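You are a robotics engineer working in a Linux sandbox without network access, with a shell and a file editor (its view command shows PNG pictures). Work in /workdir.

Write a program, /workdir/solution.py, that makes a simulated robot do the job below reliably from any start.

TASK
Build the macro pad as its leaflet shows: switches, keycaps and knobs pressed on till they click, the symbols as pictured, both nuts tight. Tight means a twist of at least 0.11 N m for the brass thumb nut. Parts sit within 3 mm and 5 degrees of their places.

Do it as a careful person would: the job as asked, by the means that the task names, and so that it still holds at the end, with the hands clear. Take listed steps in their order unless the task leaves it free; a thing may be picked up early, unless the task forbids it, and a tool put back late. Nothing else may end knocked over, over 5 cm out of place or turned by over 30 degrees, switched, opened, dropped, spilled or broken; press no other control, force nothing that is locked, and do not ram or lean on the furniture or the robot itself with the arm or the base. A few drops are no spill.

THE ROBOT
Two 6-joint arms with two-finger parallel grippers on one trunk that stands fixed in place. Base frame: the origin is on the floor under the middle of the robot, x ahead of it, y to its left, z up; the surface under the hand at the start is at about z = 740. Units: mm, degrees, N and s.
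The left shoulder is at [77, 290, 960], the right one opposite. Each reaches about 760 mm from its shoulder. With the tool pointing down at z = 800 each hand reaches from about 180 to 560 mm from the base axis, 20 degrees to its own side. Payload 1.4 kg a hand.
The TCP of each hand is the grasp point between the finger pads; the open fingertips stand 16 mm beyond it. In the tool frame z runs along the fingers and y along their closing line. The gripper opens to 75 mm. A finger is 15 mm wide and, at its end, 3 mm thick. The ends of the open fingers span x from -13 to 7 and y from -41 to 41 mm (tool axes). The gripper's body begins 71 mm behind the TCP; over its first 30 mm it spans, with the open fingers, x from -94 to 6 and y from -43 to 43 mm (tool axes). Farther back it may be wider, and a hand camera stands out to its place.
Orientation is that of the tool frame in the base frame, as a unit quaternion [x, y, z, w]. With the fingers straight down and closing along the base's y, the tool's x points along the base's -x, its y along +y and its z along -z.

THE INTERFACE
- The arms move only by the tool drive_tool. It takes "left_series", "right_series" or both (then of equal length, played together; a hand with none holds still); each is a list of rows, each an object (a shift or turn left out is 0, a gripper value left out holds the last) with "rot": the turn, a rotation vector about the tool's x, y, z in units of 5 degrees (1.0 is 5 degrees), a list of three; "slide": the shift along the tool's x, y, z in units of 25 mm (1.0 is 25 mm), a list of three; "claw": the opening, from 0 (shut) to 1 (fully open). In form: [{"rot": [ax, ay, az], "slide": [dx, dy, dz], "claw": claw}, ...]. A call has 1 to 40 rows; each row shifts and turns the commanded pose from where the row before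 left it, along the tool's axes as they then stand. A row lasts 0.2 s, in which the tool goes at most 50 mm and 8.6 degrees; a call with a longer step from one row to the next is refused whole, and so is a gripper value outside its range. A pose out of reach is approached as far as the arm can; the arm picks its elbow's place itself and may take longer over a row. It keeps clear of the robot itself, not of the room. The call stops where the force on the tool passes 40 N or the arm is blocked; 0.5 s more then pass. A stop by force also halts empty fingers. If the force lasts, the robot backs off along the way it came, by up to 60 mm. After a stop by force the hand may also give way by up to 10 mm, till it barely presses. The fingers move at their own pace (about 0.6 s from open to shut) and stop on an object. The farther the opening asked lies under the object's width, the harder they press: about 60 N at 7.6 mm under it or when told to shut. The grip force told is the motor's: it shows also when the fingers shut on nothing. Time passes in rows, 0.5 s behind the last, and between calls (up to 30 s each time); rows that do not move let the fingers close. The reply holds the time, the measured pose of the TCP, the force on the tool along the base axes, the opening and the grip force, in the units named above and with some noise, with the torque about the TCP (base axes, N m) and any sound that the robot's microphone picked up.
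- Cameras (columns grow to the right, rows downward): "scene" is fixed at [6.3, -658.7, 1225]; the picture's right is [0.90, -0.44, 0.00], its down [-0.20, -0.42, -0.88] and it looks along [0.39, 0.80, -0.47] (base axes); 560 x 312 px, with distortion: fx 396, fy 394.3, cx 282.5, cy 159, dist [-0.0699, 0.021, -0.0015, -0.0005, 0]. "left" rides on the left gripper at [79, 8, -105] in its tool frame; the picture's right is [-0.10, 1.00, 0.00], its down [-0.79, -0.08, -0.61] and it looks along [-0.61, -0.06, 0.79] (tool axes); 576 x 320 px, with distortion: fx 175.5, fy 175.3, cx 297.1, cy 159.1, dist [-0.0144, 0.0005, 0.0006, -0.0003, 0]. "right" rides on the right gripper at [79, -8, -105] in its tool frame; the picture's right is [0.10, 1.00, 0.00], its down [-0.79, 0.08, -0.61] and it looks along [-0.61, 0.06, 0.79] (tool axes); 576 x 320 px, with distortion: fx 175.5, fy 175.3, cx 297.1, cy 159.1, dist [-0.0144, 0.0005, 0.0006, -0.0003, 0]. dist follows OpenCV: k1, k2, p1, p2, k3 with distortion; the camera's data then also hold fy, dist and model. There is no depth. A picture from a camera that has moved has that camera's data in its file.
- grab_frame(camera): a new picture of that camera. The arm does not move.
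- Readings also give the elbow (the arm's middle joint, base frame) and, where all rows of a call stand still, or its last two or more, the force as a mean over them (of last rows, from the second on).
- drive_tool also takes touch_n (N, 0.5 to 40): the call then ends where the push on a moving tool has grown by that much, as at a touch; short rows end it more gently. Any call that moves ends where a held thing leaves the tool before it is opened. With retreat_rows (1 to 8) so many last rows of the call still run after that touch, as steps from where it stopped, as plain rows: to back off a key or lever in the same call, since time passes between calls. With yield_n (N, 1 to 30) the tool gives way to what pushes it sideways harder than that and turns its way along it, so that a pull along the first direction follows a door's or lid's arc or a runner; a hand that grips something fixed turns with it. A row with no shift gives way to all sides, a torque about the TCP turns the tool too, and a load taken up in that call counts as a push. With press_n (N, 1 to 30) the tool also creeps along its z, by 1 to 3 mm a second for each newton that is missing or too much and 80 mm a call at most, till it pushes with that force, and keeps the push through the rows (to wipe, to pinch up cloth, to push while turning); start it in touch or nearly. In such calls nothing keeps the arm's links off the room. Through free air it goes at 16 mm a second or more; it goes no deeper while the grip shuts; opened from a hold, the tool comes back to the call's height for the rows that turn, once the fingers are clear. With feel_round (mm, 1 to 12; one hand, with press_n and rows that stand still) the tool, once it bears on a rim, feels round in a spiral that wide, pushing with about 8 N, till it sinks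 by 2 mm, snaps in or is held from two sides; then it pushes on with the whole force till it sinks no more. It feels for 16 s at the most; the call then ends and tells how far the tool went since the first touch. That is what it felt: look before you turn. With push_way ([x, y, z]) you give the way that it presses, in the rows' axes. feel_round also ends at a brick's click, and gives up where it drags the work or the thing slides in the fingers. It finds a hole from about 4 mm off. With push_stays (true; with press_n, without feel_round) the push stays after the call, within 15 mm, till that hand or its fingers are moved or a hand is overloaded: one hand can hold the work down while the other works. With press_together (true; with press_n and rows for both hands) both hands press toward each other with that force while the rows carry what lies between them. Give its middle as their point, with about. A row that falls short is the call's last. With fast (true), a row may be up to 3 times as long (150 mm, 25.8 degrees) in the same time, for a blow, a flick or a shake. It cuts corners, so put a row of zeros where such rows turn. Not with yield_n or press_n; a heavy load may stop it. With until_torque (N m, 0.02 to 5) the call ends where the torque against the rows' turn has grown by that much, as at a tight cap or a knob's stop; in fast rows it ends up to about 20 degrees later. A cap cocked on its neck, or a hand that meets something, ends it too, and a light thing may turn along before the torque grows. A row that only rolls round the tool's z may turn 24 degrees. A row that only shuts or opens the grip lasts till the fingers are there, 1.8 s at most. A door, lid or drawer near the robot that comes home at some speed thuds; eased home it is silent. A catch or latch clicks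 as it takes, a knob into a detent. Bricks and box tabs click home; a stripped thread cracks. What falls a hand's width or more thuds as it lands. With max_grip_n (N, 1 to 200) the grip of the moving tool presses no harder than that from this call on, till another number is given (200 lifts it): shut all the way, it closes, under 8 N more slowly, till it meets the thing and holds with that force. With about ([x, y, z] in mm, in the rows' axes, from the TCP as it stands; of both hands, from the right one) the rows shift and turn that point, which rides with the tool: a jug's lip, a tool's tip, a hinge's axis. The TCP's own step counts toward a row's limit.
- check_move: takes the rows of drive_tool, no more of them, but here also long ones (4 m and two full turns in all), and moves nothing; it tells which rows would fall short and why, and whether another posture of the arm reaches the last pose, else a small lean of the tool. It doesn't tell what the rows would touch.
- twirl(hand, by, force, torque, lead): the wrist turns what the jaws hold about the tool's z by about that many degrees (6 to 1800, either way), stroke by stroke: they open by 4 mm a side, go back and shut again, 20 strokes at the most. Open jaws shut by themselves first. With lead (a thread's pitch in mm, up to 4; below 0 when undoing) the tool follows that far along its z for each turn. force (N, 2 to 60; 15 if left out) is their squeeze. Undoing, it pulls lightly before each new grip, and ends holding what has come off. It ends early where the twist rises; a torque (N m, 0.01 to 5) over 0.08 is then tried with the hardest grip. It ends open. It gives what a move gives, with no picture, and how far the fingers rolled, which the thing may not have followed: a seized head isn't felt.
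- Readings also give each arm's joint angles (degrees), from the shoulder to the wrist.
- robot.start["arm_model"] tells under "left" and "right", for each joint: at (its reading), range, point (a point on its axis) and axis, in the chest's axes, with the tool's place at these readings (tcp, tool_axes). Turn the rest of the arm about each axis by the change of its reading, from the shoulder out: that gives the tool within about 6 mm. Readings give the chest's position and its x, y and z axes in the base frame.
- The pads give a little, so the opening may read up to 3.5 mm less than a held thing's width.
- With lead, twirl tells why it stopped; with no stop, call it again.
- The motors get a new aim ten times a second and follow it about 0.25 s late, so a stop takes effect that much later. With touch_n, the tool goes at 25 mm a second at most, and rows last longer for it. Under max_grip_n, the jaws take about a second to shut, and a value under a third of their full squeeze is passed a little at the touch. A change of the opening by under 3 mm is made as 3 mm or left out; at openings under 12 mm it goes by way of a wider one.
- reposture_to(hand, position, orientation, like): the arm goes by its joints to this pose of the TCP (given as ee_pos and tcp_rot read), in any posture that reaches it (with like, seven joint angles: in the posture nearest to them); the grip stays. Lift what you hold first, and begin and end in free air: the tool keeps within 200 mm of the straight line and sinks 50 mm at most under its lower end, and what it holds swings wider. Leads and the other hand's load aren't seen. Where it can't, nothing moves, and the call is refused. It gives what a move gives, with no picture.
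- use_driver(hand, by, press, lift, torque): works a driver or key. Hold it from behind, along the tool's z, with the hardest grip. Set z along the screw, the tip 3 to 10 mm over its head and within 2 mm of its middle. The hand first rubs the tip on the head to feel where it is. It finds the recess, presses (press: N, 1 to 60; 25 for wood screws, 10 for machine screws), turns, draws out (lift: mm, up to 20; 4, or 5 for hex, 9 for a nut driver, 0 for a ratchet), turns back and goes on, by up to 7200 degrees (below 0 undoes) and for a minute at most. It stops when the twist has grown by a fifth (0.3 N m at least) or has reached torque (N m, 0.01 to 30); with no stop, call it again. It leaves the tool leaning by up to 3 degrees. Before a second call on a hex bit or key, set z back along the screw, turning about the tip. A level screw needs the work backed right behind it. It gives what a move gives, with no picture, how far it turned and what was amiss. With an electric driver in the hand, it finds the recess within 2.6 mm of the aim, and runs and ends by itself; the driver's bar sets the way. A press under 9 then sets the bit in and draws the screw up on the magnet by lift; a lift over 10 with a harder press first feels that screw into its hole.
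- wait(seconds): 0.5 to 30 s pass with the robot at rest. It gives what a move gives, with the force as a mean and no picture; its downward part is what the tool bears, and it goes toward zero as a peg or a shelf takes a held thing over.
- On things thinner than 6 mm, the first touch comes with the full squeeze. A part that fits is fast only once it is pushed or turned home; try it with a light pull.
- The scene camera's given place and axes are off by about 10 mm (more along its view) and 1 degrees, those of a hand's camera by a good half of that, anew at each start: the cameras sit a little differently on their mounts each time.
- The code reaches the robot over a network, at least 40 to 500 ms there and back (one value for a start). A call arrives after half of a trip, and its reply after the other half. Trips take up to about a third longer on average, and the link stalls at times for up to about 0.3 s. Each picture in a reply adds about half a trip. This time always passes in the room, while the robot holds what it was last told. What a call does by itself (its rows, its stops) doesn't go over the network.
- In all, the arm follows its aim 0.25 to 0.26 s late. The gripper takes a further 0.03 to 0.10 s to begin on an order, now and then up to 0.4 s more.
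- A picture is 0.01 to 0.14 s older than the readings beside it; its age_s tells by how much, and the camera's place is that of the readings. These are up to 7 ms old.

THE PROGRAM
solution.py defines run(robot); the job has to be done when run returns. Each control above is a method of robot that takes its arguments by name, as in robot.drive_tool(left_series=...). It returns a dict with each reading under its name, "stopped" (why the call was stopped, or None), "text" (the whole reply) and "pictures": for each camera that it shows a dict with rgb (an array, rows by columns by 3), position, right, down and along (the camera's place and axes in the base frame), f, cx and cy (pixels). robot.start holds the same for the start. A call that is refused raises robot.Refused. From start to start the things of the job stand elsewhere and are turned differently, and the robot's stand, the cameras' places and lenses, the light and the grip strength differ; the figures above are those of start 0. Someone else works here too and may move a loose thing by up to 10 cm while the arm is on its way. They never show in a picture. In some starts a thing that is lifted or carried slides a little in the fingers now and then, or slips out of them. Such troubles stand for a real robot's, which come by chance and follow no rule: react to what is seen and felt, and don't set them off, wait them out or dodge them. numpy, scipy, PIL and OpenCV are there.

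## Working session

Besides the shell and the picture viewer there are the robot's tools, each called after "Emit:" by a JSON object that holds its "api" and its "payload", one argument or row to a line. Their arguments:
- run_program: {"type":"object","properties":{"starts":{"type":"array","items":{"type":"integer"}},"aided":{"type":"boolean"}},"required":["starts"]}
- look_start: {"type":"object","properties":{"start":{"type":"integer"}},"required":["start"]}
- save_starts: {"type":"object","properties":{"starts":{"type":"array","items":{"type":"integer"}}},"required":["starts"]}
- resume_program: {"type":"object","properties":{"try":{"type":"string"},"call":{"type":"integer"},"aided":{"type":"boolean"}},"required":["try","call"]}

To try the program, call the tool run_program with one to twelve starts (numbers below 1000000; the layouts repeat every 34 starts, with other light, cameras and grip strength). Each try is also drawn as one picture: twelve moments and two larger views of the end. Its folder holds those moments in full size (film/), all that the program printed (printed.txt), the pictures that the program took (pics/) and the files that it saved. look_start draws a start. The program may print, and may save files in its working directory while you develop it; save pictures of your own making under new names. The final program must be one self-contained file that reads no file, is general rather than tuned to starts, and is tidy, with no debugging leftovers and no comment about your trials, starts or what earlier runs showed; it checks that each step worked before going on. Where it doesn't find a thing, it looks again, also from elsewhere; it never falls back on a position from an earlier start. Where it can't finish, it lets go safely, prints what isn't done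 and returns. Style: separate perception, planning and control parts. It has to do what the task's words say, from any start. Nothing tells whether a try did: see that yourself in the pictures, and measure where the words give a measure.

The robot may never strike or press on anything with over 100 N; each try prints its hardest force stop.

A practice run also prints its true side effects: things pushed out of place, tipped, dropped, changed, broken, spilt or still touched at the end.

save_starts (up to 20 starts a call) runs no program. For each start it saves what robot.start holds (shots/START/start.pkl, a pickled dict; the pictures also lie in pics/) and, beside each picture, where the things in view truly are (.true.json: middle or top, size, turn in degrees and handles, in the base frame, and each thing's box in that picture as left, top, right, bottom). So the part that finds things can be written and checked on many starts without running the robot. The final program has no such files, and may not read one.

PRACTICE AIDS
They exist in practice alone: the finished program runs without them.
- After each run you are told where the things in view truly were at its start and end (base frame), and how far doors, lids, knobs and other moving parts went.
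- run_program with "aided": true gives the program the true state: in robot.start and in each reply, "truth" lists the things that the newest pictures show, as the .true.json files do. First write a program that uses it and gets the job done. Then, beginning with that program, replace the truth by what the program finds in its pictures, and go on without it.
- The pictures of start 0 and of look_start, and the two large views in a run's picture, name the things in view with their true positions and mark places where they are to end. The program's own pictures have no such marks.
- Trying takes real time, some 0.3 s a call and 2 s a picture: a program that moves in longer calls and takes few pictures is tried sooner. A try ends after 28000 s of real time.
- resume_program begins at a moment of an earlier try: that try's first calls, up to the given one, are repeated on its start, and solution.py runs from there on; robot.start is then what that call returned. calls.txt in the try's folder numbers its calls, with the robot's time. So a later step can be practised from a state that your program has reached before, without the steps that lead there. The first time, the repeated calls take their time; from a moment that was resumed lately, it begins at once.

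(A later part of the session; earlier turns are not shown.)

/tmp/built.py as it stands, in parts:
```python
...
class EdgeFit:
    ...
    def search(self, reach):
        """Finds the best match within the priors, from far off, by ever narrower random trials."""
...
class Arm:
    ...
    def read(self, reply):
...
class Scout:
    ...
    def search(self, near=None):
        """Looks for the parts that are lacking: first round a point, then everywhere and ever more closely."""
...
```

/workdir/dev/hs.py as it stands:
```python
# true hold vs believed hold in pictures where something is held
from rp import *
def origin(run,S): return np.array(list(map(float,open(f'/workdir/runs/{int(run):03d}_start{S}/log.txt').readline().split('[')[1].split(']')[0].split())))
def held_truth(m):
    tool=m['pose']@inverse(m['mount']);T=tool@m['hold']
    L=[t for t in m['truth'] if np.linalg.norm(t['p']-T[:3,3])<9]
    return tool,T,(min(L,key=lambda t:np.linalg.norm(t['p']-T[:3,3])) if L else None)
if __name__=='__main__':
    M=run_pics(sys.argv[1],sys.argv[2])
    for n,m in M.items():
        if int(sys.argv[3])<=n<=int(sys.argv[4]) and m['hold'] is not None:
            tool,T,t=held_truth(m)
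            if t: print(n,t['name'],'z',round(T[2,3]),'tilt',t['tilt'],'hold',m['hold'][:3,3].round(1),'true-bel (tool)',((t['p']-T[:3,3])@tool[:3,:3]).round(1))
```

Emit:
{"api": "run_program", "payload": {
  "starts": [18,19,10,1,3,24,5,7],
  "aided": true
}}

```text
start 18: the program ran to its end; ended at 5980 s after 2219 calls; force stops 0; side effects: none; picture: runs/041_start18/film.png
truly, at the start (base frame, mm): wooden top frame middle [465.0, -20.0, 765.0], turned -90.0 degrees; key switch middle [460.0, 303.0, 748.0], turned 58.0 degrees; key switch middle [527.0, 158.0, 760.0], turned -26.0 degrees; key switch middle [438.0, 236.0, 760.0], turned -95.0 degrees; key switch middle [380.0, 224.0, 748.0], turned 81.0 degrees; key switch middle [384.0, 81.0, 748.0], turned -32.0 degrees; brass thumb nut middle [514.0, 329.0, 747.0], turned -37.0 degrees; brass thumb nut middle [416.0, 148.0, 759.0], turned 155.0 degrees; white keycap middle [680.0, -55.0, 746.0], turned 49.0 degrees; green keycap middle [421.0, -212.0, 758.0], turned 61.0 degrees; red keycap middle [701.0, -306.0, 746.0], turned -43.0 degrees; blue keycap middle [609.0, -301.0, 758.0], turned 112.0 degrees; yellow keycap middle [537.0, -349.0, 746.0], turned -178.0 degrees; encoder knob middle [380.0, -85.0, 748.0], turned -65.0 degrees; encoder knob middle [384.0, -333.0, 748.0], turned 83.0 degrees
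truly, at the end (base frame, mm): wooden top frame middle [542.0, -23.0, 775.0], turned -90.0 degrees; key switch middle [543.0, 22.0, 774.0], turned 90.0 degrees; key switch middle [543.0, 60.0, 774.0], turned -90.0 degrees; key switch middle [543.0, 3.0, 774.0], turned 0.0 degrees; key switch middle [543.0, 41.0, 774.0], turned 90.0 degrees; key switch middle [543.0, -16.0, 775.0], turned -90.0 degrees; brass thumb nut middle [514.0, 329.0, 747.0], turned -37.0 degrees; brass thumb nut middle [544.0, 96.0, 785.0], turned 70.0 degrees; white keycap middle [680.0, -55.0, 746.0], turned 49.0 degrees; green keycap middle [421.0, -212.0, 758.0], turned 61.0 degrees; red keycap middle [701.0, -306.0, 746.0], turned -43.0 degrees; blue keycap middle [609.0, -301.0, 758.0], turned 112.0 degrees; yellow keycap middle [537.0, -349.0, 746.0], turned -178.0 degrees; encoder knob middle [380.0, -85.0, 748.0], turned -65.0 degrees; encoder knob middle [384.0, -333.0, 748.0], turned 83.0 degrees
trying again: a part cannot be gripped where it lies
trying again: a part cannot be gripped where it lies
trying again: a part cannot be gripped where it lies
trying again: the switch does not go in
trying again: the switch does not go in
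trying again: the switch is not where it was
trying again: the switch does not go in
trying again: the switch is not in its seat
trying again: the switch is not where it was
trying again: the switch is not in its seat
trying again: the switch is not where it was
trying again: no switch is to be found
trying again: the switch is not where it was
trying again: no switch is to be found
trying again: a part cannot be gripped where it lies
trying again: a part cannot be gripped where it lies
TimeoutError('limit')
failed ['switch 5', 'nut 1'] left 8 calls 2220

start 19: the program ran to its end; ended at 2767 s after 1542 calls; force stops 0; side effects: none; picture: runs/041_start19/film.png
truly, at the start (base frame, mm): wooden top frame middle [415.0, -70.0, 765.0], turned -90.0 degrees; key switch middle [371.0, 164.0, 760.0], turned -12.0 degrees; key switch middle [638.0, 144.0, 748.0], turned -14.0 degrees; key switch middle [437.0, 142.0, 760.0], turned -121.0 degrees; key switch middle [335.0, -60.0, 748.0], turned -25.0 degrees; key switch middle [318.0, 55.0, 748.0], turned 31.0 degrees; brass thumb nut middle [509.0, 89.0, 759.0], turned -13.0 degrees; brass thumb nut middle [499.0, 252.0, 747.0], turned 90.0 degrees; white keycap middle [619.0, -6.0, 746.0], turned 33.0 degrees; green keycap middle [357.0, -262.0, 758.0], turned -101.0 degrees; red keycap middle [441.0, -365.0, 758.0], turned 139.0 degrees; blue keycap middle [385.0, -431.0, 746.0], turned 32.0 degrees; yellow keycap middle [630.0, -411.0, 746.0], turned 173.0 degrees; encoder knob middle [474.0, -115.0, 760.0], turned -135.0 degrees; encoder knob middle [607.0, -325.0, 748.0], turned -92.0 degrees; macro pad board middle [475.0, -70.0, 751.0], turned -90.0 degrees
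truly, at the end (base frame, mm): wooden top frame middle [496.0, -68.0, 775.0], turned -88.0 degrees; key switch middle [496.0, -62.0, 774.0], turned -88.0 degrees; key switch middle [494.0, 14.0, 774.0], turned 2.0 degrees; brass thumb nut middle [493.0, 50.0, 785.0], turned -26.0 degrees; brass thumb nut middle [500.0, -186.0, 785.0], turned 107.0 degrees; white keycap middle [494.0, 14.0, 785.0], turned -89.0 degrees; green keycap middle [494.0, -5.0, 785.0], turned -90.0 degrees; red keycap middle [495.0, -24.0, 785.0], turned -88.0 degrees; blue keycap middle [495.0, -43.0, 785.0], turned -89.0 degrees; yellow keycap middle [496.0, -62.0, 785.0], turned -88.0 degrees; encoder knob middle [497.0, -102.0, 787.0], turned -178.0 degrees; encoder knob middle [498.0, -142.0, 787.0], turned -165.0 degrees
trying again: the switch does not go in
trying again: the switch does not go in
trying again: a pose is out of reach
failed [] left 0 calls 1542

start 10: the program ran to its end; ended at 3038 s after 1667 calls; force stops 0; side effects: none; picture: runs/041_start10/film.png
truly, at the start (base frame, mm): wooden top frame middle [415.0, 30.0, 765.0], turned -90.0 degrees; key switch middle [583.0, 193.0, 760.0], turned -54.0 degrees; key switch middle [366.0, 75.0, 760.0], turned 88.0 degrees; key switch middle [440.0, 191.0, 760.0], turned -152.0 degrees; key switch middle [364.0, 278.0, 760.0], turned 161.0 degrees; key switch middle [447.0, 293.0, 760.0], turned 47.0 degrees; brass thumb nut middle [313.0, -77.0, 747.0], turned -118.0 degrees; brass thumb nut middle [392.0, 361.0, 747.0], turned 23.0 degrees; white keycap middle [333.0, -154.0, 746.0], turned 114.0 degrees; green keycap middle [593.0, -28.0, 758.0], turned 56.0 degrees; red keycap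 middle [428.0, -296.0, 746.0], turned -73.0 degrees; blue keycap middle [321.0, -331.0, 746.0], turned -2.0 degrees; yellow keycap middle [602.0, -224.0, 753.0], turned -55.0 degrees; encoder knob middle [471.0, -20.0, 760.0], turned -23.0 degrees; encoder knob middle [314.0, -236.0, 748.0], turned -105.0 degrees; macro pad board middle [475.0, 30.0, 751.0], turned -90.0 degrees
truly, at the end (base frame, mm): wooden top frame middle [501.0, 27.0, 775.0], turned -91.0 degrees; brass thumb nut middle [503.0, 145.0, 785.0], turned -132.0 degrees; brass thumb nut middle [499.0, -91.0, 785.0], turned -54.0 degrees; white keycap middle [502.0, 109.0, 785.0], turned -91.0 degrees; green keycap middle [502.0, 90.0, 785.0], turned -91.0 degrees; red keycap middle [502.0, 71.0, 785.0], turned -92.0 degrees; blue keycap middle [501.0, 52.0, 785.0], turned -87.0 degrees; yellow keycap middle [501.0, 33.0, 785.0], turned -91.0 degrees; encoder knob middle [500.0, -7.0, 787.0], turned -84.0 degrees; encoder knob middle [499.0, -47.0, 787.0], turned -76.0 degrees
trying again: the switch is not where it was
trying again: the switch is not where it was
trying again: the switch is not where it was
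trying again: the switch does not go in
trying again: the switch does not go in
trying again: a pose is out of reach
trying again: the yellow keycap is not where it was
failed [] left 0 calls 1667

start 1: the program ran to its end; ended at 2416 s after 1288 calls; force stops 0; side effects: none; picture: runs/041_start1/film.png
truly, at the start (base frame, mm): wooden top frame middle [365.0, -70.0, 765.0], turned -90.0 degrees; key switch middle [473.0, 144.0, 760.0], turned -72.0 degrees; key switch middle [534.0, 113.0, 760.0], turned 178.0 degrees; key switch middle [430.0, 96.0, 760.0], turned 94.0 degrees; key switch middle [276.0, -11.0, 748.0], turned -95.0 degrees; key switch middle [462.0, 283.0, 748.0], turned -139.0 degrees; brass thumb nut middle [288.0, 49.0, 748.0], turned -86.0 degrees; brass thumb nut middle [287.0, 113.0, 747.0], turned 12.0 degrees; white keycap middle [588.0, -117.0, 746.0], turned -128.0 degrees; green keycap middle [312.0, -104.0, 758.0], turned -5.0 degrees; red keycap middle [586.0, -400.0, 746.0], turned -94.0 degrees; blue keycap middle [412.0, -363.0, 758.0], turned -8.0 degrees; yellow keycap middle [624.0, -294.0, 746.0], turned 17.0 degrees; encoder knob middle [585.0, -63.0, 748.0], turned -78.0 degrees; encoder knob middle [291.0, -349.0, 748.0], turned -39.0 degrees; macro pad board middle [425.0, -70.0, 751.0], turned -90.0 degrees
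truly, at the end (base frame, mm): wooden top frame middle [444.0, -78.0, 775.0], turned -91.0 degrees; key switch middle [444.0, -71.0, 774.0], turned 180.0 degrees; key switch middle [444.0, -14.0, 774.0], turned 90.0 degrees; key switch middle [444.0, 5.0, 774.0], turned -91.0 degrees; key switch middle [444.0, -52.0, 774.0], turned 89.0 degrees; brass thumb nut middle [443.0, -195.0, 785.0], turned 156.0 degrees; brass thumb nut middle [444.0, 41.0, 785.0], turned -156.0 degrees; white keycap middle [444.0, 5.0, 785.0], turned -91.0 degrees; green keycap middle [444.0, -14.0, 785.0], turned -91.0 degrees; red keycap middle [444.0, -33.0, 785.0], turned -91.0 degrees; blue keycap middle [444.0, -52.0, 785.0], turned -91.0 degrees; yellow keycap middle [444.0, -71.0, 785.0], turned -91.0 degrees; encoder knob middle [443.0, -151.0, 787.0], turned 176.0 degrees; encoder knob middle [443.0, -111.0, 787.0], turned -99.0 degrees
trying again: the switch does not go in
trying again: the nut is not where it was
trying again: the nut is not where it was
failed [] left 0 calls 1288

start 3: the program ran to its end; ended at 2132 s after 1228 calls; force stops 0; side effects: none; picture: runs/041_start3/film.png
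truly, at the start (base frame, mm): wooden top frame middle [415.0, 30.0, 765.0], turned -90.0 degrees; key switch middle [367.0, 190.0, 760.0], turned -59.0 degrees; key switch middle [319.0, 165.0, 748.0], turned 88.0 degrees; key switch middle [616.0, 208.0, 747.0], turned -78.0 degrees; key switch middle [385.0, 348.0, 748.0], turned 159.0 degrees; key switch middle [366.0, 49.0, 760.0], turned 173.0 degrees; brass thumb nut middle [628.0, 24.0, 747.0], turned -111.0 degrees; brass thumb nut middle [336.0, 0.0, 747.0], turned 164.0 degrees; white keycap middle [583.0, -91.0, 758.0], turned 48.0 degrees; green keycap middle [306.0, -96.0, 746.0], turned -90.0 degrees; red keycap middle [324.0, -281.0, 746.0], turned 7.0 degrees; blue keycap middle [589.0, -264.0, 758.0], turned 142.0 degrees; yellow keycap middle [531.0, -266.0, 758.0], turned -42.0 degrees; encoder knob middle [621.0, -17.0, 748.0], turned 13.0 degrees; encoder knob middle [356.0, -192.0, 760.0], turned -95.0 degrees; macro pad board middle [475.0, 30.0, 751.0], turned -90.0 degrees
truly, at the end (base frame, mm): wooden top frame middle [494.0, 15.0, 775.0], turned -90.0 degrees; key switch middle [495.0, 21.0, 774.0], turned -180.0 degrees; key switch middle [495.0, 40.0, 774.0], turned 0.0 degrees; brass thumb nut middle [494.0, -103.0, 785.0], turned -176.0 degrees; brass thumb nut middle [496.0, 133.0, 785.0], turned 180.0 degrees; white keycap middle [495.0, 97.0, 785.0], turned -90.0 degrees; green keycap middle [495.0, 78.0, 785.0], turned -89.0 degrees; red keycap middle [495.0, 59.0, 785.0], turned -90.0 degrees; blue keycap middle [495.0, 40.0, 785.0], turned -90.0 degrees; yellow keycap middle [495.0, 21.0, 785.0], turned -90.0 degrees; encoder knob middle [494.0, -59.0, 787.0], turned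 -93.0 degrees; encoder knob middle [495.0, -19.0, 787.0], turned 115.0 degrees
trying again: a pose is out of reach
failed [] left 0 calls 1228

start 24: the program ran to its end; ended at 2752 s after 1617 calls; force stops 0; side effects: none; picture: runs/041_start24/film.png
truly, at the start (base frame, mm): wooden top frame middle [415.0, -70.0, 765.0], turned -90.0 degrees; key switch middle [346.0, 131.0, 748.0], turned -177.0 degrees; key switch middle [448.0, 137.0, 760.0], turned -5.0 degrees; key switch middle [475.0, 281.0, 748.0], turned -95.0 degrees; key switch middle [585.0, 104.0, 760.0], turned -141.0 degrees; key switch middle [429.0, 246.0, 748.0], turned 5.0 degrees; brass thumb nut middle [341.0, 23.0, 747.0], turned -173.0 degrees; brass thumb nut middle [587.0, -2.0, 759.0], turned 30.0 degrees; white keycap middle [610.0, -148.0, 746.0], turned 93.0 degrees; green keycap middle [633.0, -98.0, 746.0], turned -98.0 degrees; red keycap middle [397.0, -346.0, 758.0], turned 84.0 degrees; blue keycap middle [370.0, -423.0, 746.0], turned -176.0 degrees; yellow keycap middle [572.0, -287.0, 758.0], turned -78.0 degrees; encoder knob middle [381.0, -236.0, 760.0], turned 76.0 degrees; encoder knob middle [440.0, -288.0, 760.0], turned 140.0 degrees; macro pad board middle [475.0, -70.0, 751.0], turned -90.0 degrees
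truly, at the end (base frame, mm): wooden top frame middle [493.0, -137.0, 775.0], turned -88.0 degrees; key switch middle [492.0, -131.0, 774.0], turned -178.0 degrees; key switch middle [490.0, -74.0, 774.0], turned 2.0 degrees; key switch middle [490.0, -55.0, 774.0], turned 2.0 degrees; key switch middle [491.0, -93.0, 774.0], turned 2.0 degrees; key switch middle [492.0, -112.0, 774.0], turned 2.0 degrees; brass thumb nut middle [489.0, -19.0, 785.0], turned 28.0 degrees; brass thumb nut middle [496.0, -255.0, 785.0], turned -94.0 degrees; white keycap middle [490.0, -55.0, 785.0], turned -88.0 degrees; green keycap middle [490.0, -74.0, 785.0], turned -87.0 degrees; red keycap middle [491.0, -93.0, 785.0], turned -89.0 degrees; blue keycap middle [492.0, -112.0, 785.0], turned -88.0 degrees; yellow keycap middle [492.0, -131.0, 785.0], turned -89.0 degrees; encoder knob middle [495.0, -211.0, 787.0], turned -131.0 degrees; encoder knob middle [494.0, -171.0, 787.0], turned 171.0 degrees; macro pad case middle [493.0, -137.0, 770.0], turned -88.0 degrees
trying again: the switch does not go in
trying again: the switch does not go in
trying again: the nut is not on its stud
trying again: the nut is not where it was
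trying again: the nut is not where it was
trying again: the nut does not get tight
trying again: the nut is not on its stud
trying again: the case is not where it was
trying again: the case is not where it was
trying again: the case is not where it was
trying again: a pose is out of reach
trying again: the green keycap does not lie well in the fingers
trying again: the knob is not where it was
failed ['nut 2'] left 0 calls 1617

start 5: the program ran to its end; ended at 2485 s after 1110 calls; force stops 0; side effects: none; picture: runs/041_start5/film.png
truly, at the start (base frame, mm): wooden top frame middle [315.0, 80.0, 765.0], turned -90.0 degrees; key switch middle [516.0, 91.0, 748.0], turned 136.0 degrees; key switch middle [249.0, 404.0, 748.0], turned 141.0 degrees; key switch middle [236.0, 159.0, 748.0], turned 167.0 degrees; key switch middle [465.0, 305.0, 762.0], turned -121.0 degrees; key switch middle [420.0, 397.0, 748.0], turned 33.0 degrees; brass thumb nut middle [457.0, 429.0, 747.0], turned 116.0 degrees; brass thumb nut middle [275.0, 321.0, 759.0], turned 29.0 degrees; white keycap middle [220.0, 17.0, 746.0], turned 14.0 degrees; green keycap middle [211.0, -48.0, 746.0], turned -105.0 degrees; red keycap middle [626.0, -166.0, 746.0], turned -59.0 degrees; blue keycap middle [585.0, -156.0, 746.0], turned -26.0 degrees; yellow keycap middle [345.0, -180.0, 758.0], turned 101.0 degrees; encoder knob middle [520.0, -68.0, 748.0], turned -23.0 degrees; encoder knob middle [293.0, -268.0, 748.0], turned 122.0 degrees; macro pad board middle [375.0, 80.0, 751.0], turned -90.0 degrees
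truly, at the end (base frame, mm): wooden top frame middle [434.0, 80.0, 775.0], turned -89.0 degrees; brass thumb nut middle [437.0, -39.0, 785.0], turned 22.0 degrees; brass thumb nut middle [432.0, 197.0, 785.0], turned -24.0 degrees; white keycap middle [433.0, 161.0, 785.0], turned -89.0 degrees; green keycap middle [433.0, 142.0, 785.0], turned -90.0 degrees; red keycap middle [433.0, 123.0, 785.0], turned -89.0 degrees; blue keycap middle [434.0, 104.0, 785.0], turned -88.0 degrees; yellow keycap middle [434.0, 85.0, 785.0], turned -90.0 degrees; encoder knob middle [435.0, 45.0, 787.0], turned -172.0 degrees; encoder knob middle [436.0, 5.0, 787.0], turned 168.0 degrees; macro pad board middle [375.0, 80.0, 751.0], turned -90.0 degrees; macro pad case middle [434.0, 79.0, 770.0], turned -89.0 degrees
trying again: the switch is not where it was
trying again: the switch is not where it was
trying again: the switch is not where it was
failed [] left 0 calls 1110

start 7: the program ran to its end; ended at 2752 s after 1507 calls; force stops 0; side effects: none; picture: runs/041_start7/film.png
truly, at the start (base frame, mm): wooden top frame middle [365.0, -20.0, 765.0], turned -90.0 degrees; key switch middle [488.0, 343.0, 748.0], turned 126.0 degrees; key switch middle [581.0, 228.0, 748.0], turned 118.0 degrees; key switch middle [436.0, 344.0, 748.0], turned 28.0 degrees; key switch middle [440.0, 299.0, 748.0], turned 149.0 degrees; key switch middle [357.0, 324.0, 747.0], turned 12.0 degrees; brass thumb nut middle [555.0, 15.0, 748.0], turned -90.0 degrees; brass thumb nut middle [563.0, 180.0, 747.0], turned -178.0 degrees; white keycap middle [563.0, -219.0, 749.0], turned -146.0 degrees; green keycap middle [275.0, -7.0, 746.0], turned -4.0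 degrees; red keycap middle [390.0, -336.0, 749.0], turned 86.0 degrees; blue keycap middle [614.0, -285.0, 746.0], turned -152.0 degrees; yellow keycap middle [515.0, -386.0, 746.0], turned -44.0 degrees; encoder knob middle [592.0, -151.0, 748.0], turned 168.0 degrees; encoder knob middle [494.0, -337.0, 748.0], turned -130.0 degrees; macro pad board middle [425.0, -20.0, 751.0], turned -90.0 degrees
truly, at the end (base frame, mm): wooden top frame middle [455.0, -25.0, 775.0], turned -90.0 degrees; key switch middle [455.0, 0.0, 774.0], turned 90.0 degrees; key switch middle [455.0, -19.0, 774.0], turned 91.0 degrees; brass thumb nut middle [456.0, -143.0, 785.0], turned 93.0 degrees; brass thumb nut middle [455.0, 93.0, 785.0], turned 61.0 degrees; white keycap middle [455.0, 57.0, 785.0], turned -90.0 degrees; green keycap middle [455.0, 38.0, 785.0], turned -89.0 degrees; red keycap middle [455.0, 19.0, 785.0], turned -89.0 degrees; blue keycap middle [455.0, 0.0, 785.0], turned -89.0 degrees; yellow keycap middle [455.0, -19.0, 785.0], turned -90.0 degrees; encoder knob middle [456.0, -99.0, 787.0], turned 93.0 degrees; encoder knob middle [455.0, -59.0, 787.0], turned -85.0 degrees
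trying again: the switch is not where it was
trying again: the switch does not go in
failed [] left 0 calls 1507
```

```bash
cd /workdir/runs; for s in 18 19 10 1 3 24 5 7; do echo "== $s"; grep -E "DONE|FAILED|TROUBLE" 041_start$s/log.txt | sed -E 's/ clock.*//; s/TROUBLE/!/; s/DONE //' | tr '\n' ';' | cut -c1-900; echo; done; cat ../dev/hs2.py | head -30
```

```text
== 18
20 finding the board;131 finding the parts;131 ! a part cannot be gripped where it lies ;132 ! a part cannot be gripped where it lies ;133 ! a part cannot be gripped where it lies ;180 drawing the case nearer;241 switch 1;320 ! the switch does not go in ;417 ! the switch does not go in ;430 ! the switch is not where it was ;473 switch 2;571 ! the switch does not go in ;650 ! the switch is not in its seat ;764 switch 3;807 switch 4;809 ! the switch is not where it was ;992 ! the switch is not in its seat ;1063 ! the switch is not where it was ;1353 ! no switch is to be found ;1523 ! the switch is not where it was ;1844 ! no switch is to be found ;2012 ! a part cannot be gripped where it lies ;2013 ! a part cannot be gripped where it lies ;2013 FAILED switch 5 ;2043 the frame;

== 19
20 finding the board;137 finding the parts;228 drawing the case nearer;276 switch 1;324 switch 2;371 switch 3;485 ! the switch does not go in ;581 ! the switch does not go in ;658 switch 4;725 switch 5;751 the frame;1016 nut 1;1157 nut 2;1183 ! a pose is out of reach ;1235 the red keycap;1282 the green keycap;1379 the white keycap;1421 the yellow keycap;1462 the blue keycap;1493 knob 1;1540 knob 2;

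== 10
20 finding the board;143 finding the parts;220 drawing the case nearer;223 ! the switch is not where it was ;232 ! the switch is not where it was ;297 switch 1;355 switch 2;404 switch 3;406 ! the switch is not where it was ;582 ! the switch does not go in ;636 switch 4;719 ! the switch does not go in ;793 ! a pose is out of reach ;846 switch 5;866 the frame;979 nut 1;1202 nut 2;1309 the red keycap;1394 the green keycap;1449 the white keycap;1451 ! the yellow keycap is not where it was ;1508 the yellow keycap;1591 the blue keycap;1633 knob 1;1665 knob 2;

== 1
20 finding the board;131 finding the parts;182 drawing the case nearer;236 switch 1;278 switch 2;337 switch 3;410 ! the switch does not go in ;475 switch 4;530 switch 5;553 the frame;671 nut 1;675 ! the nut is not where it was ;708 ! the nut is not where it was ;963 nut 2;1004 the red keycap;1041 the green keycap;1085 the white keycap;1155 the yellow keycap;1216 the blue keycap;1248 knob 1;1286 knob 2;

== 3
20 finding the board;129 finding the parts;212 drawing the case nearer;257 switch 1;306 switch 2;356 switch 3;402 switch 4;521 ! a pose is out of reach ;578 switch 5;610 the frame;729 nut 1;885 nut 2;924 the red keycap;974 the green keycap;1058 the white keycap;1100 the yellow keycap;1131 the blue keycap;1166 knob 1;1226 knob 2;

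== 24
20 finding the board;140 finding the parts;181 drawing the case nearer;281 ! the switch does not go in ;356 switch 1;395 switch 2;484 ! the switch does not go in ;543 switch 3;603 switch 4;694 switch 5;718 the frame;895 nut 1;951 ! the nut is not on its stud ;960 ! the nut is not where it was ;969 ! the nut is not where it was ;1157 ! the nut does not get tight ;1162 ! the nut is not on its stud ;1201 ! the case is not where it was ;1204 ! the case is not where it was ;1227 ! the case is not where it was ;1227 FAILED nut 2 ;1267 ! a pose is out of reach ;1305 the red keycap;1339 ! the green keycap does not lie well in the fingers ;1393 the green keycap;1456 the white keycap;1503 the yellow keycap;1542 the blue keycap;1574 knob 1;1576 ! the knob is not where it was ;1615 knob 2;

== 5
21 finding the board;202 finding the parts;202 drawing the case nearer;249 switch 1;288 switch 2;334 switch 3;337 ! the switch is not where it was ;346 ! the switch is not where it was ;355 ! the switch is not where it was ;406 switch 4;472 switch 5;493 the frame;611 nut 1;729 nut 2;770 the red keycap;858 the green keycap;900 the white keycap;933 the yellow keycap;1027 the blue keycap;1074 knob 1;1108 knob 2;

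== 7
20 finding the board;126 finding the parts;176 drawing the case nearer;221 switch 1;251 switch 2;287 switch 3;289 ! the switch is not where it was ;349 switch 4;519 ! the switch does not go in ;582 switch 5;604 the frame;738 nut 1;1092 nut 2;1179 the red keycap;1221 the green keycap;1352 the white keycap;1393 the yellow keycap;1430 the blue keycap;1468 knob 1;1505 knob 2;

from hs import *
import re
def nums(s): return np.array(list(map(float,re.findall(r'-?\d+\.?\d*',s))))
rows=[]
for run,S in [a.split(':') for a in sys.argv[1:]]:
    M=run_pics(run,S);L=open(f'/workdir/runs/{int(run):03d}_start{S}/log.txt').read().splitlines()
    for i,l in enumerate(L):
        if ' plan fit ' in l:
            kind=l.split('plan fit ')[1].split(' [')[0];lean=int(re.search(r' l(-?\d+)',l).group(1));hand=l.split('(')[1][0]
            J=[]
            for x in L[i+1:]:
                if ' plan ' in x or 'TROUBLE' in x or 'DONE' in x: break
                J.append(x)
            c=[x for x in J if ' closed ' in x];g=[int(x.split()[0]) for x in J if ' gauge ' in x];p=[int(x.split()[0]) for x in J if ' peck ' in x]
            if not c or not p: continue
            n0=int(c[0].split()[0]);B=re.findall(r'\[([^\]]*)\]',c[0]);after,wanted=nums(B[2]),nums(B[3]);miss=nums(B[0])
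            def tr(ns):
                v=[];t=0
                for n in ns:
                    tool,T,x=held_truth(M[n])
                    if x: v.append((x['p']-tool[:3,3])@tool[:3,:3]);t=x['tilt']
                return (np.mean(v,0) if v else np.full(3,np.nan)),t
            ns=[n for n in M if n0<n<=p[0] and M[n]['hold'] is not None]
            true,tilt=tr(ns[1:]);a=np.radians(lean);h=np.array([np.cos(a),0,-np.sin(a)]);v=np.array([np.sin(a),0,np.cos(a)])
            pre=M[g[0]]['hold'][:3,3];post=M[p[0]]['hold'][:3,3]
            f=lambda d:'%4.1f %4.1f'%(d@h,d@v)
            rows.append((lean,f'{S:>2} {n0:4d} {kind[:6]:6} {hand} l{lean:2d} tilt{tilt} | read move {f(after-wanted)} | true-wanted {f(true-wanted)} | pre err {f(pre-true)} | post err {f(post-true)} y {-true[1]:4.1f}| pecks {len(p)}'))
for r in sorted(rows): print(r[1])
```

```bash
cd /workdir/dev; python hs2.py 41:19 41:10 41:1 41:24 41:7 2>&1 | grep -i switch | cut -c1-170
```

```text
(no output)
```

```bash
cd /workdir/dev; python hs2.py 41:19 41:10 41:1 41:24 41:7 2>&1 | cut -c1-170 | tail -5; awk '$1>=371 && $1<=490' ../runs/041_start19/log.txt | grep -v "^[0-9]* *held" | cut -c1-190 | head -60
```

```text
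Traceback (most recent call last):
  File "/workdir/dev/hs2.py", line 25, in <module>
    pre=M[g[0]]['hold'][:3,3];post=M[p[0]]['hold'][:3,3]
        ~^^^^^^
KeyError: 207
371    height 509 511 [0.0 0.1 -5.8] [19.5 44.7 21.9]y-0t0 #371 
371 seen -5.78 1 <sw [19 44 22] y0 t0> case[19.3 0.5]-0.2
371 DONE switch 3 clock 781 real 663 cpu 129
371 plan fit switch [-37.9 212.1 8.0]y59t0 (right y59 l30 o24 sq1 c0.0) 3.24 90.0 
373 locate 1 ((145 157) (14 40) (21 23)) [0.1 -0.5 -0.2][-0.0 0.1 0.1] 
373 hover 334 327 328 0.86 [-37.8 212.4 8.0]y59t0 [-37.8 212.3 8.1]y59t0 #373 <sw [-38 212 8] y-121 t0>
391 locate 1 ((128 142) (12 40) (37 38)) [0.2 -0.2 -0.3][-0.0 -0.0 -0.0] 
395 locate 1 ((131 142) (16 40) (36 38)) [0.5 -0.5 0.3][0.1 -0.0 -0.1] 
396 closed 14.4 14.5 [-0.8 -0.2 -0.9][0.1 -0.0 0.3] [3.8 0.0 14.6] wanted [4.5 0.0 13.9] <sw [-38 212 8] y-121 t0> case[19.4 0.7]-0.3
398 locate 1 ((146 161) (16 41) (23 24)) [-0.3 -0.3 -0.5][0.0 0.1 -0.0] 
405 gauge [-15.0 0.0] [0.7 -0.6 -0.2] 4.90 [3.4 -0.0 14.2] #405 <sw [5 25 28] y-92 t1> case[19.3 0.7]-0.2
407 gauge [-15.0 0.0] [0.9 2.8 -0.1] 4.90 [3.7 -0.0 14.0] #407 <sw [5 28 28] y-91 t1> case[19.2 0.6]-0.1
411 peck [0.00 0.00] [1.8 -1.5 -0.0] 4.80 0 #411 <sw [21 24 28] y-91 t1> case[19.2 0.7]-0.1
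413 peck [0.00 0.00] [0.0 -0.3 -2.0] 3.70 0 #413 <sw [19 25 26] y-91 t1> case[19.3 0.8]-0.2
415 pressed 0 2.08 0.00 #415 <sw [19 25 26] y-91 t1> case[19.3 0.8]-0.2
421 gauge [-15.0 0.0] [-3.0 -2.2 0.0] 4.70 [3.7 -0.0 14.0] #421 <sw [1 23 28] y-91 t1> case[19.3 0.6]-0.2
423 gauge [-15.0 0.0] [2.5 1.1 -0.2] 6.30 [3.6 -0.0 13.8] #423 <sw [7 27 28] y-90 t0> case[19.3 0.7]-0.2
427 peck [0.00 0.00] [-1.0 1.2 0.1] 2.70 0 #427 <sw [18 27 28] y-90 t0> case[19.3 0.6]-0.2
429 peck [0.00 0.00] [-1.2 0.8 -0.0] 6.30 0 #429 <sw [18 26 28] y-90 t0> case[19.3 0.7]-0.2
431 peck [0.6 0.1] [-0.8 1.9 0.0] 5.00 0 #431 <sw [19 27 28] y-90 t0> case[19.3 0.7]-0.2
433 peck [-0.6 0.7] [-0.6 -0.4 -0.0] 4.10 0 #433 <sw [18 26 28] y-90 t0> case[19.3 0.7]-0.2
435 peck [0.1 -1.2] [0.0 0.7 -1.8] 2.50 0 #435 <sw [20 25 26] y-90 t1> case[19.4 0.8]-0.2
437 pressed 0 1.67 0.00 #437 <sw [19 25 26] y-90 t1> case[19.3 0.8]-0.2
443 gauge [-15.0 0.0] [0.2 1.0 0.1] 4.50 [3.7 -0.1 13.8] #443 <sw [5 26 28] y-90 t0> case[19.3 0.7]-0.1
445 gauge [-15.0 0.0] [0.0 -1.2 -0.0] 4.00 [3.6 -0.0 13.9] #445 <sw [4 24 28] y-90 t0> case[19.3 0.7]-0.1
449 peck [0.5 1.2] [1.6 -0.7 -0.0] 3.50 0 #449 <sw [21 26 28] y-90 t0> case[19.2 0.6]-0.1
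451 peck [-1.0 -0.4] [-0.2 -1.1 -0.0] 4.50 0 #451 <sw [18 24 28] y-90 t1> case[19.2 0.7]-0.2
453 peck [1.0 -0.8] [-2.2 -0.5 -0.0] 3.50 0 #453 <sw [18 24 28] y-90 t0> case[19.3 0.7]-0.2
459 gauge [-15.0 0.0] [-0.16 0.45 -0.02] 5.30 [3.7 -0.1 13.8] #459 <sw [4 26 28] y-90 t0> case[19.3 0.7]-0.1
461 gauge [-15.0 0.0] [1.8 0.3 -0.0] 5.10 [3.6 -0.1 13.8] #461 <sw [6 26 28] y-90 t0> case[19.3 0.7]-0.1
465 peck [-0.4 1.7] [-0.5 1.1 0.0] 4.90 0 #465 <sw [18 28 28] y-90 t0> case[19.2 0.4]-0.2
467 peck [-0.5 -1.7] [-1.2 -0.6 0.0] 0.90 0 #467 <sw [18 23 28] y-90 t0> case[19.3 0.5]-0.2
469 peck [1.2 0.8] [-0.9 -1.4 -1.3] 3.70 0 #469 <sw [20 25 27] y-90 t0> case[19.3 0.7]-0.2
471 peck [-1.3 0.6] [0.3 0.7 0.0] 5.10 0 #471 <sw [18 27 28] y-90 t0> case[19.3 0.6]-0.2
473 peck [0.7 -1.9] [2.2 1.2 -0.0] 5.30 0 #473 <sw [22 25 28] y-90 t0> case[19.2 0.7]-0.2
475 peck [0.3 2.2] [1.1 0.4 -0.0] 4.80 0 #475 <sw [21 28 28] y-90 t0> case[19.3 0.6]-0.2
477 peck [-1.3 -1.4] [-0.7 -0.0 -0.0] 0.30 0 #477 <sw [17 24 28] y-90 t1> case[19.3 0.7]-0.2
479 peck [1.6 -0.3] [-1.4 -0.2 -1.4] 4.10 0 #479 <sw [20 25 27] y-90 t1> case[19.3 0.8]-0.2
481 peck [-1.1 1.9] [0.7 1.9 0.0] 4.90 0 #481 <sw [19 29 28] y-90 t0> case[19.3 0.8]-0.2
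483 peck [-0.1 -2.6] [-1.4 -0.3 -0.1] 4.10 0 #483 <sw [18 23 28] y-90 t0> case[19.4 0.8]-0.2
485 peck [1.3 1.9] [1.8 -1.7 -0.1] 4.40 0 #485 <sw [22 26 28] y-90 t0> case[19.3 0.9]-0.2
485 TROUBLE the switch does not go in 
488 locate 1 ((156 169) (13 47) (36 41)) [-0.6 0.7 -0.1][-0.1 0.0 0.1] 
490 locate 1 ((147 160) (12 42) (38 45)) [-0.7 0.6 -0.2][0.0 0.0 0.1] 
```

```bash
cd /workdir/dev; cat > pk.py <<'EOF'
import sys,re,glob,numpy as np
def nums(s): return np.array(list(map(float,re.findall(r'-?\d+\.?\d*',s))))
for run in sys.argv[1:]:
    rows=[]
    for f in sorted(glob.glob(f'/workdir/runs/{int(run):03d}_start*/log.txt')):
        S=f.split('start')[1].split('/')[0];L=open(f).read().splitlines()
        for i,l in enumerate(L):
            if ' plan fit ' in l:
                kind=l.split('plan fit ')[1].split(' [')[0].split()[-1];lean=int(re.search(r' l(-?\d+)',l).group(1));hand=l.split('(')[1][0];yaw=float(l.split()[-1]);J=[];end=''
                for x in L[i+1:]:
                    if ' plan ' in x or 'TROUBLE' in x or 'DONE' in x: end='!' if 'TROUBLE' in x else '';break
                    J.append(x)
                P=[nums(re.findall(r'\[([^\]]*)\]',x)[1]) for x in J if ' peck ' in x]
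                if not P: continue
                pr=[x.split()[2]+':'+x.split()[3][:3] for x in J if ' pressed ' in x]
                rows.append((kind,S,int(l.split()[0]),hand,yaw,lean,np.array(P),pr,end))
    for kind in ('switch','keycap','nut','knob'):
        R=[r for r in rows if r[0]==kind];P=np.vstack([r[6][1:] for r in R])
        print(run,kind,len(R),'fails',sum(r[8]=='!' for r in R),'pecks mean',np.mean([len(r[6]) for r in R]).round(1),'rms miss',np.sqrt((P[:,:2]**2).mean(0)).round(2),'first',np.sqrt((np.array([r[6][0,:2] for r in R])**2).mean(0)).round(2))
    print(' | '.join(f'{r[1]}:{r[2]} {r[3]}{r[4]:.0f}/{r[5]} n{len(r[6])} {",".join(r[7])}{r[8]}' for r in rows if r[0]=='switch'))
EOF
python pk.py 36 41
```

```text
36 switch 30 fails 1 pecks mean 3.9 rms miss [1.09 0.95] first [0.83 1.22]
36 keycap 27 fails 2 pecks mean 3.7 rms miss [1.11 2.25] first [3.39 1.69]
36 nut 10 fails 0 pecks mean 1.4 rms miss [0.38 1.03] first [0.47 0.86]
36 knob 10 fails 0 pecks mean 2.7 rms miss [0.95 1.28] first [0.89 0.84]
0:164 l-90/0 n5 0:5.0 | 0:211 l-90/0 n3 1:5.9 | 0:246 l-90/0 n1 1:5.9 | 0:288 l-90/0 n1 0:4.6 | 0:549 r90/20 n3 0:4.9 | 15:127 l-90/0 n1 1:5.9 | 15:163 l-90/0 n3 1:5.8 | 15:218 l-90/0 n3 1:5.8 | 15:251 l-90/0 n1 1:5.9 | 15:297 l-90/10 n1 0:4.5 | 19:359 l0/20 n9 1:5.9 | 19:421 r90/20 n6 0:4.4 | 19:471 r90/30 n3 0:3.5 | 19:527 r90/30 n28 0:2.5,0:2.5,0:2.6,0:2.4! | 19:703 r90/30 n2 0:3.1 | 22:161 l-90/0 n1 1:6.2 | 22:199 l-90/0 n2 1:5.9 | 22:231 l-90/0 n6 1:6.0 | 22:278 l-90/0 n3 0:4.6 | 22:327 l-90/20 n6 1:5.6 | 29:128 l-90/0 n1 0:4.9 | 29:170 l-90/0 n1 1:5.9 | 29:203 l-90/0 n1 1:6.2 | 29:238 l-90/0 n1 1:6.0 | 29:272 r90/20 n3 0:4.3 | 4:180 l-90/10 n1 1:5.2 | 4:223 l-90/10 n7 0:4.8 | 4:273 l-90/10 n2 0:4.6 | 4:319 l-90/20 n2 0:4.0 | 4:363 r90/30 n9 0:4.2
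41 switch 54 fails 15 pecks mean 7.1 rms miss [0.99 1.16] first [1.17 1.35]
41 keycap 35 fails 0 pecks mean 1.7 rms miss [1.15 0.96] first [3.74 1.43]
41 nut 16 fails 0 pecks mean 3.5 rms miss [1.03 1.04] first [0.62 1.05]
41 knob 14 fails 0 pecks mean 1.7 rms miss [0.95 1.48] first [0.75 1.03]
1:182 r90/10 n5 0:4.0 | 1:236 l-90/10 n1 0:2.6 | 1:278 l-90/10 n1 0:2.8 | 1:337 l-90/20 n21 ! | 1:419 l-90/20 n5 0:4.9 | 1:475 r90/20 n2 0:3.7 | 10:239 l-90/0 n9 0:3.5 | 10:297 l-90/0 n3 0:4.4 | 10:355 l-90/0 n4 0:4.3 | 10:413 l-90/0 n21 0:1.9,0:2.1,0:1.8,0:1.6,0:2.0,0:1.9,0:1.9! | 10:590 l-90/10 n4 0:3.0 | 10:636 l-90/20 n21 ! | 10:730 l-90/10 n13 0:2.8! | 10:810 l-90/10 n1 0:3.2 | 18:180 l0/30 n4 0:3.2 | 18:241 l-90/45 n21 ! | 18:330 l-90/45 n21 ! | 18:437 l0/30 n1 0:4.8 | 18:473 r90/45 n21 ! | 18:579 l-90/45 n16 0:3.1! | 18:723 r90/45 n1  | 18:764 r90/45 n4 0:2.3 | 18:958 l0/45 n4 0:3.6! | 19:228 l0/20 n1 0:4.2 | 19:276 r90/20 n4 0:3.1 | 19:324 r90/30 n4 0:2.5 | 19:371 r90/30 n21 0:2.0,0:1.6! | 19:493 l-90/38 n21 ! | 19:590 l-90/30 n4 0:3.3 | 19:658 l-90/38 n2 0:5.1 | 24:181 l-90/20 n21 0:1.7! | 24:292 l0/20 n2 0:4.2 | 24:356 l-90/20 n3 0:3.8 | 24:395 l-90/30 n21 ! | 24:494 r90/38 n1 0:2.1 | 24:543 l-90/30 n6 0:4.1 | 24:637 r90/10 n1 0:2.9 | 3:212 l-90/0 n1 0:5.1 | 3:257 l-90/0 n4 1:5.9 | 3:306 l-90/10 n3 0:4.7 | 3:356 l-90/10 n3 0:4.4 | 3:478 l-90/20 n9 0:2.4! | 3:531 l-90/20 n2 0:3.1 | 5:202 l-90/0 n1 1:6.0 | 5:249 l-90/0 n1 0:5.0 | 5:288 l-90/-25 n3 0:3.1 | 5:362 r90/30 n2 0:3.6 | 5:435 l-90/0 n1 0:3.9 | 7:176 l-90/0 n3 0:4.9 | 7:221 l-90/0 n1 1:5.2 | 7:251 l-90/0 n1 1:5.8 | 7:296 l-90/20 n6 0:4.2 | 7:388 l-90/10 n21 0:2.2,0:2.2,0:2.3,0:2.0,0:1.7! | 7:528 l-90/10 n4 0:4.8
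```

```bash
cd /workdir/runs; f(){ awk -v a=$2 -v b=$3 '$1>=a && $1<=b' 041_start$1/log.txt | grep -vE "locate|height" | sed -E 's/ case\[.*\]/ c/; s/#[0-9]+ //' | cut -c1-150; }; f 10 413 470 | head -34; echo; f 1 337 385 | head -34
```

```text
413 inspect [-109.1 43.7 8.6] 3 800 switch [-108.7 45.1 8.0]y-2t0 (#411 #413) <sw [-109 45 8] y88 t0>
413 spots 
413 plan fit switch [-108.7 45.1 8.0]y-2t0 (left y-92 l0 o24 sq1 c0.1) 2.87 -90.0 
415 hover 582 575 577 1.44 [-108.8 45.2 8.0]y-0t0 [-109.0 45.0 7.5]y-1t0 <sw [-109 45 8] y88 t0>
425 closed 14.5 14.5 [0.2 -0.2 0.3][-0.0 0.0 0.4] [1.5 0.0 13.5] wanted [1.5 0.0 14.0] <sw [-109 45 8] y88 t0> c-0.4
427    held 332 -0.61 -2.89 2.89 
429    held 322 0.02 -0.53 3.42 
434    held 281 -0.06 -1.55 4.97 
434 gauge [-15.0 0.0] [1.0 0.2 -0.4] 3.90 [1.1 0.0 12.7] <sw [7 24 28] y90 t2> c-0.4
436    held 297 -0.03 -1.15 6.12 
436 gauge [-15.0 0.0] [0.1 2.8 -0.1] 6.70 [1.1 0.0 12.7] <sw [6 26 28] y90 t2> c-0.4
440 peck [0.00 0.00] [0.7 -3.4 0.1] 3.80 0 <sw [22 20 28] y90 t2> c-0.4
442 peck [0.00 0.00] [-0.1 -1.6 -1.9] 4.60 0 <sw [21 22 26] y90 t2> c-0.4
444    held 318 0.07 -0.41 6.53 
444 pressed 0 1.91 0.07 <sw [21 21 26] y90 t2> c-0.4
450    held 269 -0.11 -0.50 7.03 
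450 gauge [-15.0 0.0] [-1.2 -0.8 0.0] 4.30 [1.1 0.0 12.7] <sw [4 23 28] y89 t2> c-0.4
452    held 280 -0.08 0.63 6.40 
452 gauge [-15.0 0.0] [-1.2 0.4 0.1] 6.70 [1.2 0.0 12.8] <sw [5 24 28] y90 t3> c-0.5
456 peck [0.00 0.00] [0.2 -1.2 -2.0] 3.10 0 <sw [21 22 26] y89 t2> c-0.5
458    held 291 0.80 0.00 6.40 
458 pressed 0 2.10 0.80 <sw [20 21 26] y90 t2> c-0.5
464    held 261 -0.81 0.24 6.16 
464 gauge [-15.0 0.0] [0.3 -0.8 -0.1] 4.90 [1.2 0.0 12.7] <sw [6 23 28] y90 t2> c-0.5
466    held 262 0.01 -0.01 6.17 
466 gauge [-15.0 0.0] [0.1 -0.7 -0.1] 5.30 [1.2 0.0 12.6] <sw [6 22 28] y89 t2> c-0.5
470 peck [0.00 0.00] [-0.49 -0.29 -0.26] 4.30 0 <sw [20 22 28] y90 t2> c-0.5

337 seen -5.37 1 <sw [14 36 22] y-89 t0> c1.2
337 DONE switch 3 clock 700 real 612 cpu 119
337 plan fit switch [109.3 183.4 8.0]y-2t0 (left y-92 l20 o24 sq1 c0.0) 2.27 -90.0 
339 hover 387 382 379 1.32 [109.1 183.8 8.0]y-1t0 [109.1 183.9 8.1]y-1t0 <sw [109 183 8] y178 t0>
345 closed 14.4 14.5 [0.5 0.4 -0.5][-0.2 -0.1 0.0] [5.6 0.0 12.8] wanted [4.3 -0.0 13.9] <sw [109 183 8] y178 t0> c1.2
347    held 711 -3.03 3.89 -3.89 
349    held 309 0.26 -0.30 -3.59 
354    held 295 0.51 1.56 -5.15 
354 gauge [-15.0 0.0] [-0.4 -0.1 0.5] 3.80 [2.9 -0.0 12.0] <sw [-1 16 28] y-179 t1> c1.2
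356    held 274 0.00 0.00 -5.15 
356 gauge [-15.0 0.0] [0.8 -1.4 -0.0] 5.10 [2.9 -0.0 12.0] <sw [0 15 28] y-179 t1> c1.3
360 peck [0.00 0.00] [0.2 1.2 -0.1] 2.20 0 <sw [14 18 28] y-179 t1> c1.2
362 peck [0.00 0.00] [-1.2 1.4 -0.1] 3.00 0 <sw [13 18 28] y-179 t1> c1.2
364 peck [0.00 0.00] [0.2 0.4 -0.9] 3.10 0 <sw [14 17 27] y-179 t1> c1.1
366 peck [0.00 0.00] [0.8 0.6 -1.0] 4.80 0 <sw [15 17 27] y-179 t1> c1.1
368 peck [-0.6 -0.1] [0.6 -0.2 -0.9] 3.70 0 <sw [14 16 27] y-179 t1> c1.1
370 peck [0.6 -0.6] [0.3 1.5 -1.0] 3.70 0 <sw [15 17 27] y-179 t1> c1.1
372 peck [-0.1 1.1] [-0.0 -0.4 -1.0] 3.00 0 <sw [14 17 27] y-179 t1> c1.1
374 peck [-0.5 -1.1] [2.1 -0.2 -0.2] 5.30 0 <sw [16 15 28] y-179 t0> c1.1
376 peck [1.0 0.4] [-1.1 0.4 -1.1] 3.90 0 <sw [14 17 27] y-179 t1> c1.1
378 peck [-1.0 0.7] [-0.30 -0.23 -0.46] 4.60 0 <sw [13 17 28] y-179 t1> c1.1
384    held 268 -0.04 -0.80 -4.35 
384 gauge [-15.0 0.0] [-1.6 1.0 -0.1] 3.40 [2.9 -0.0 11.8] <sw [-2 17 28] y-179 t1> c1.3
```

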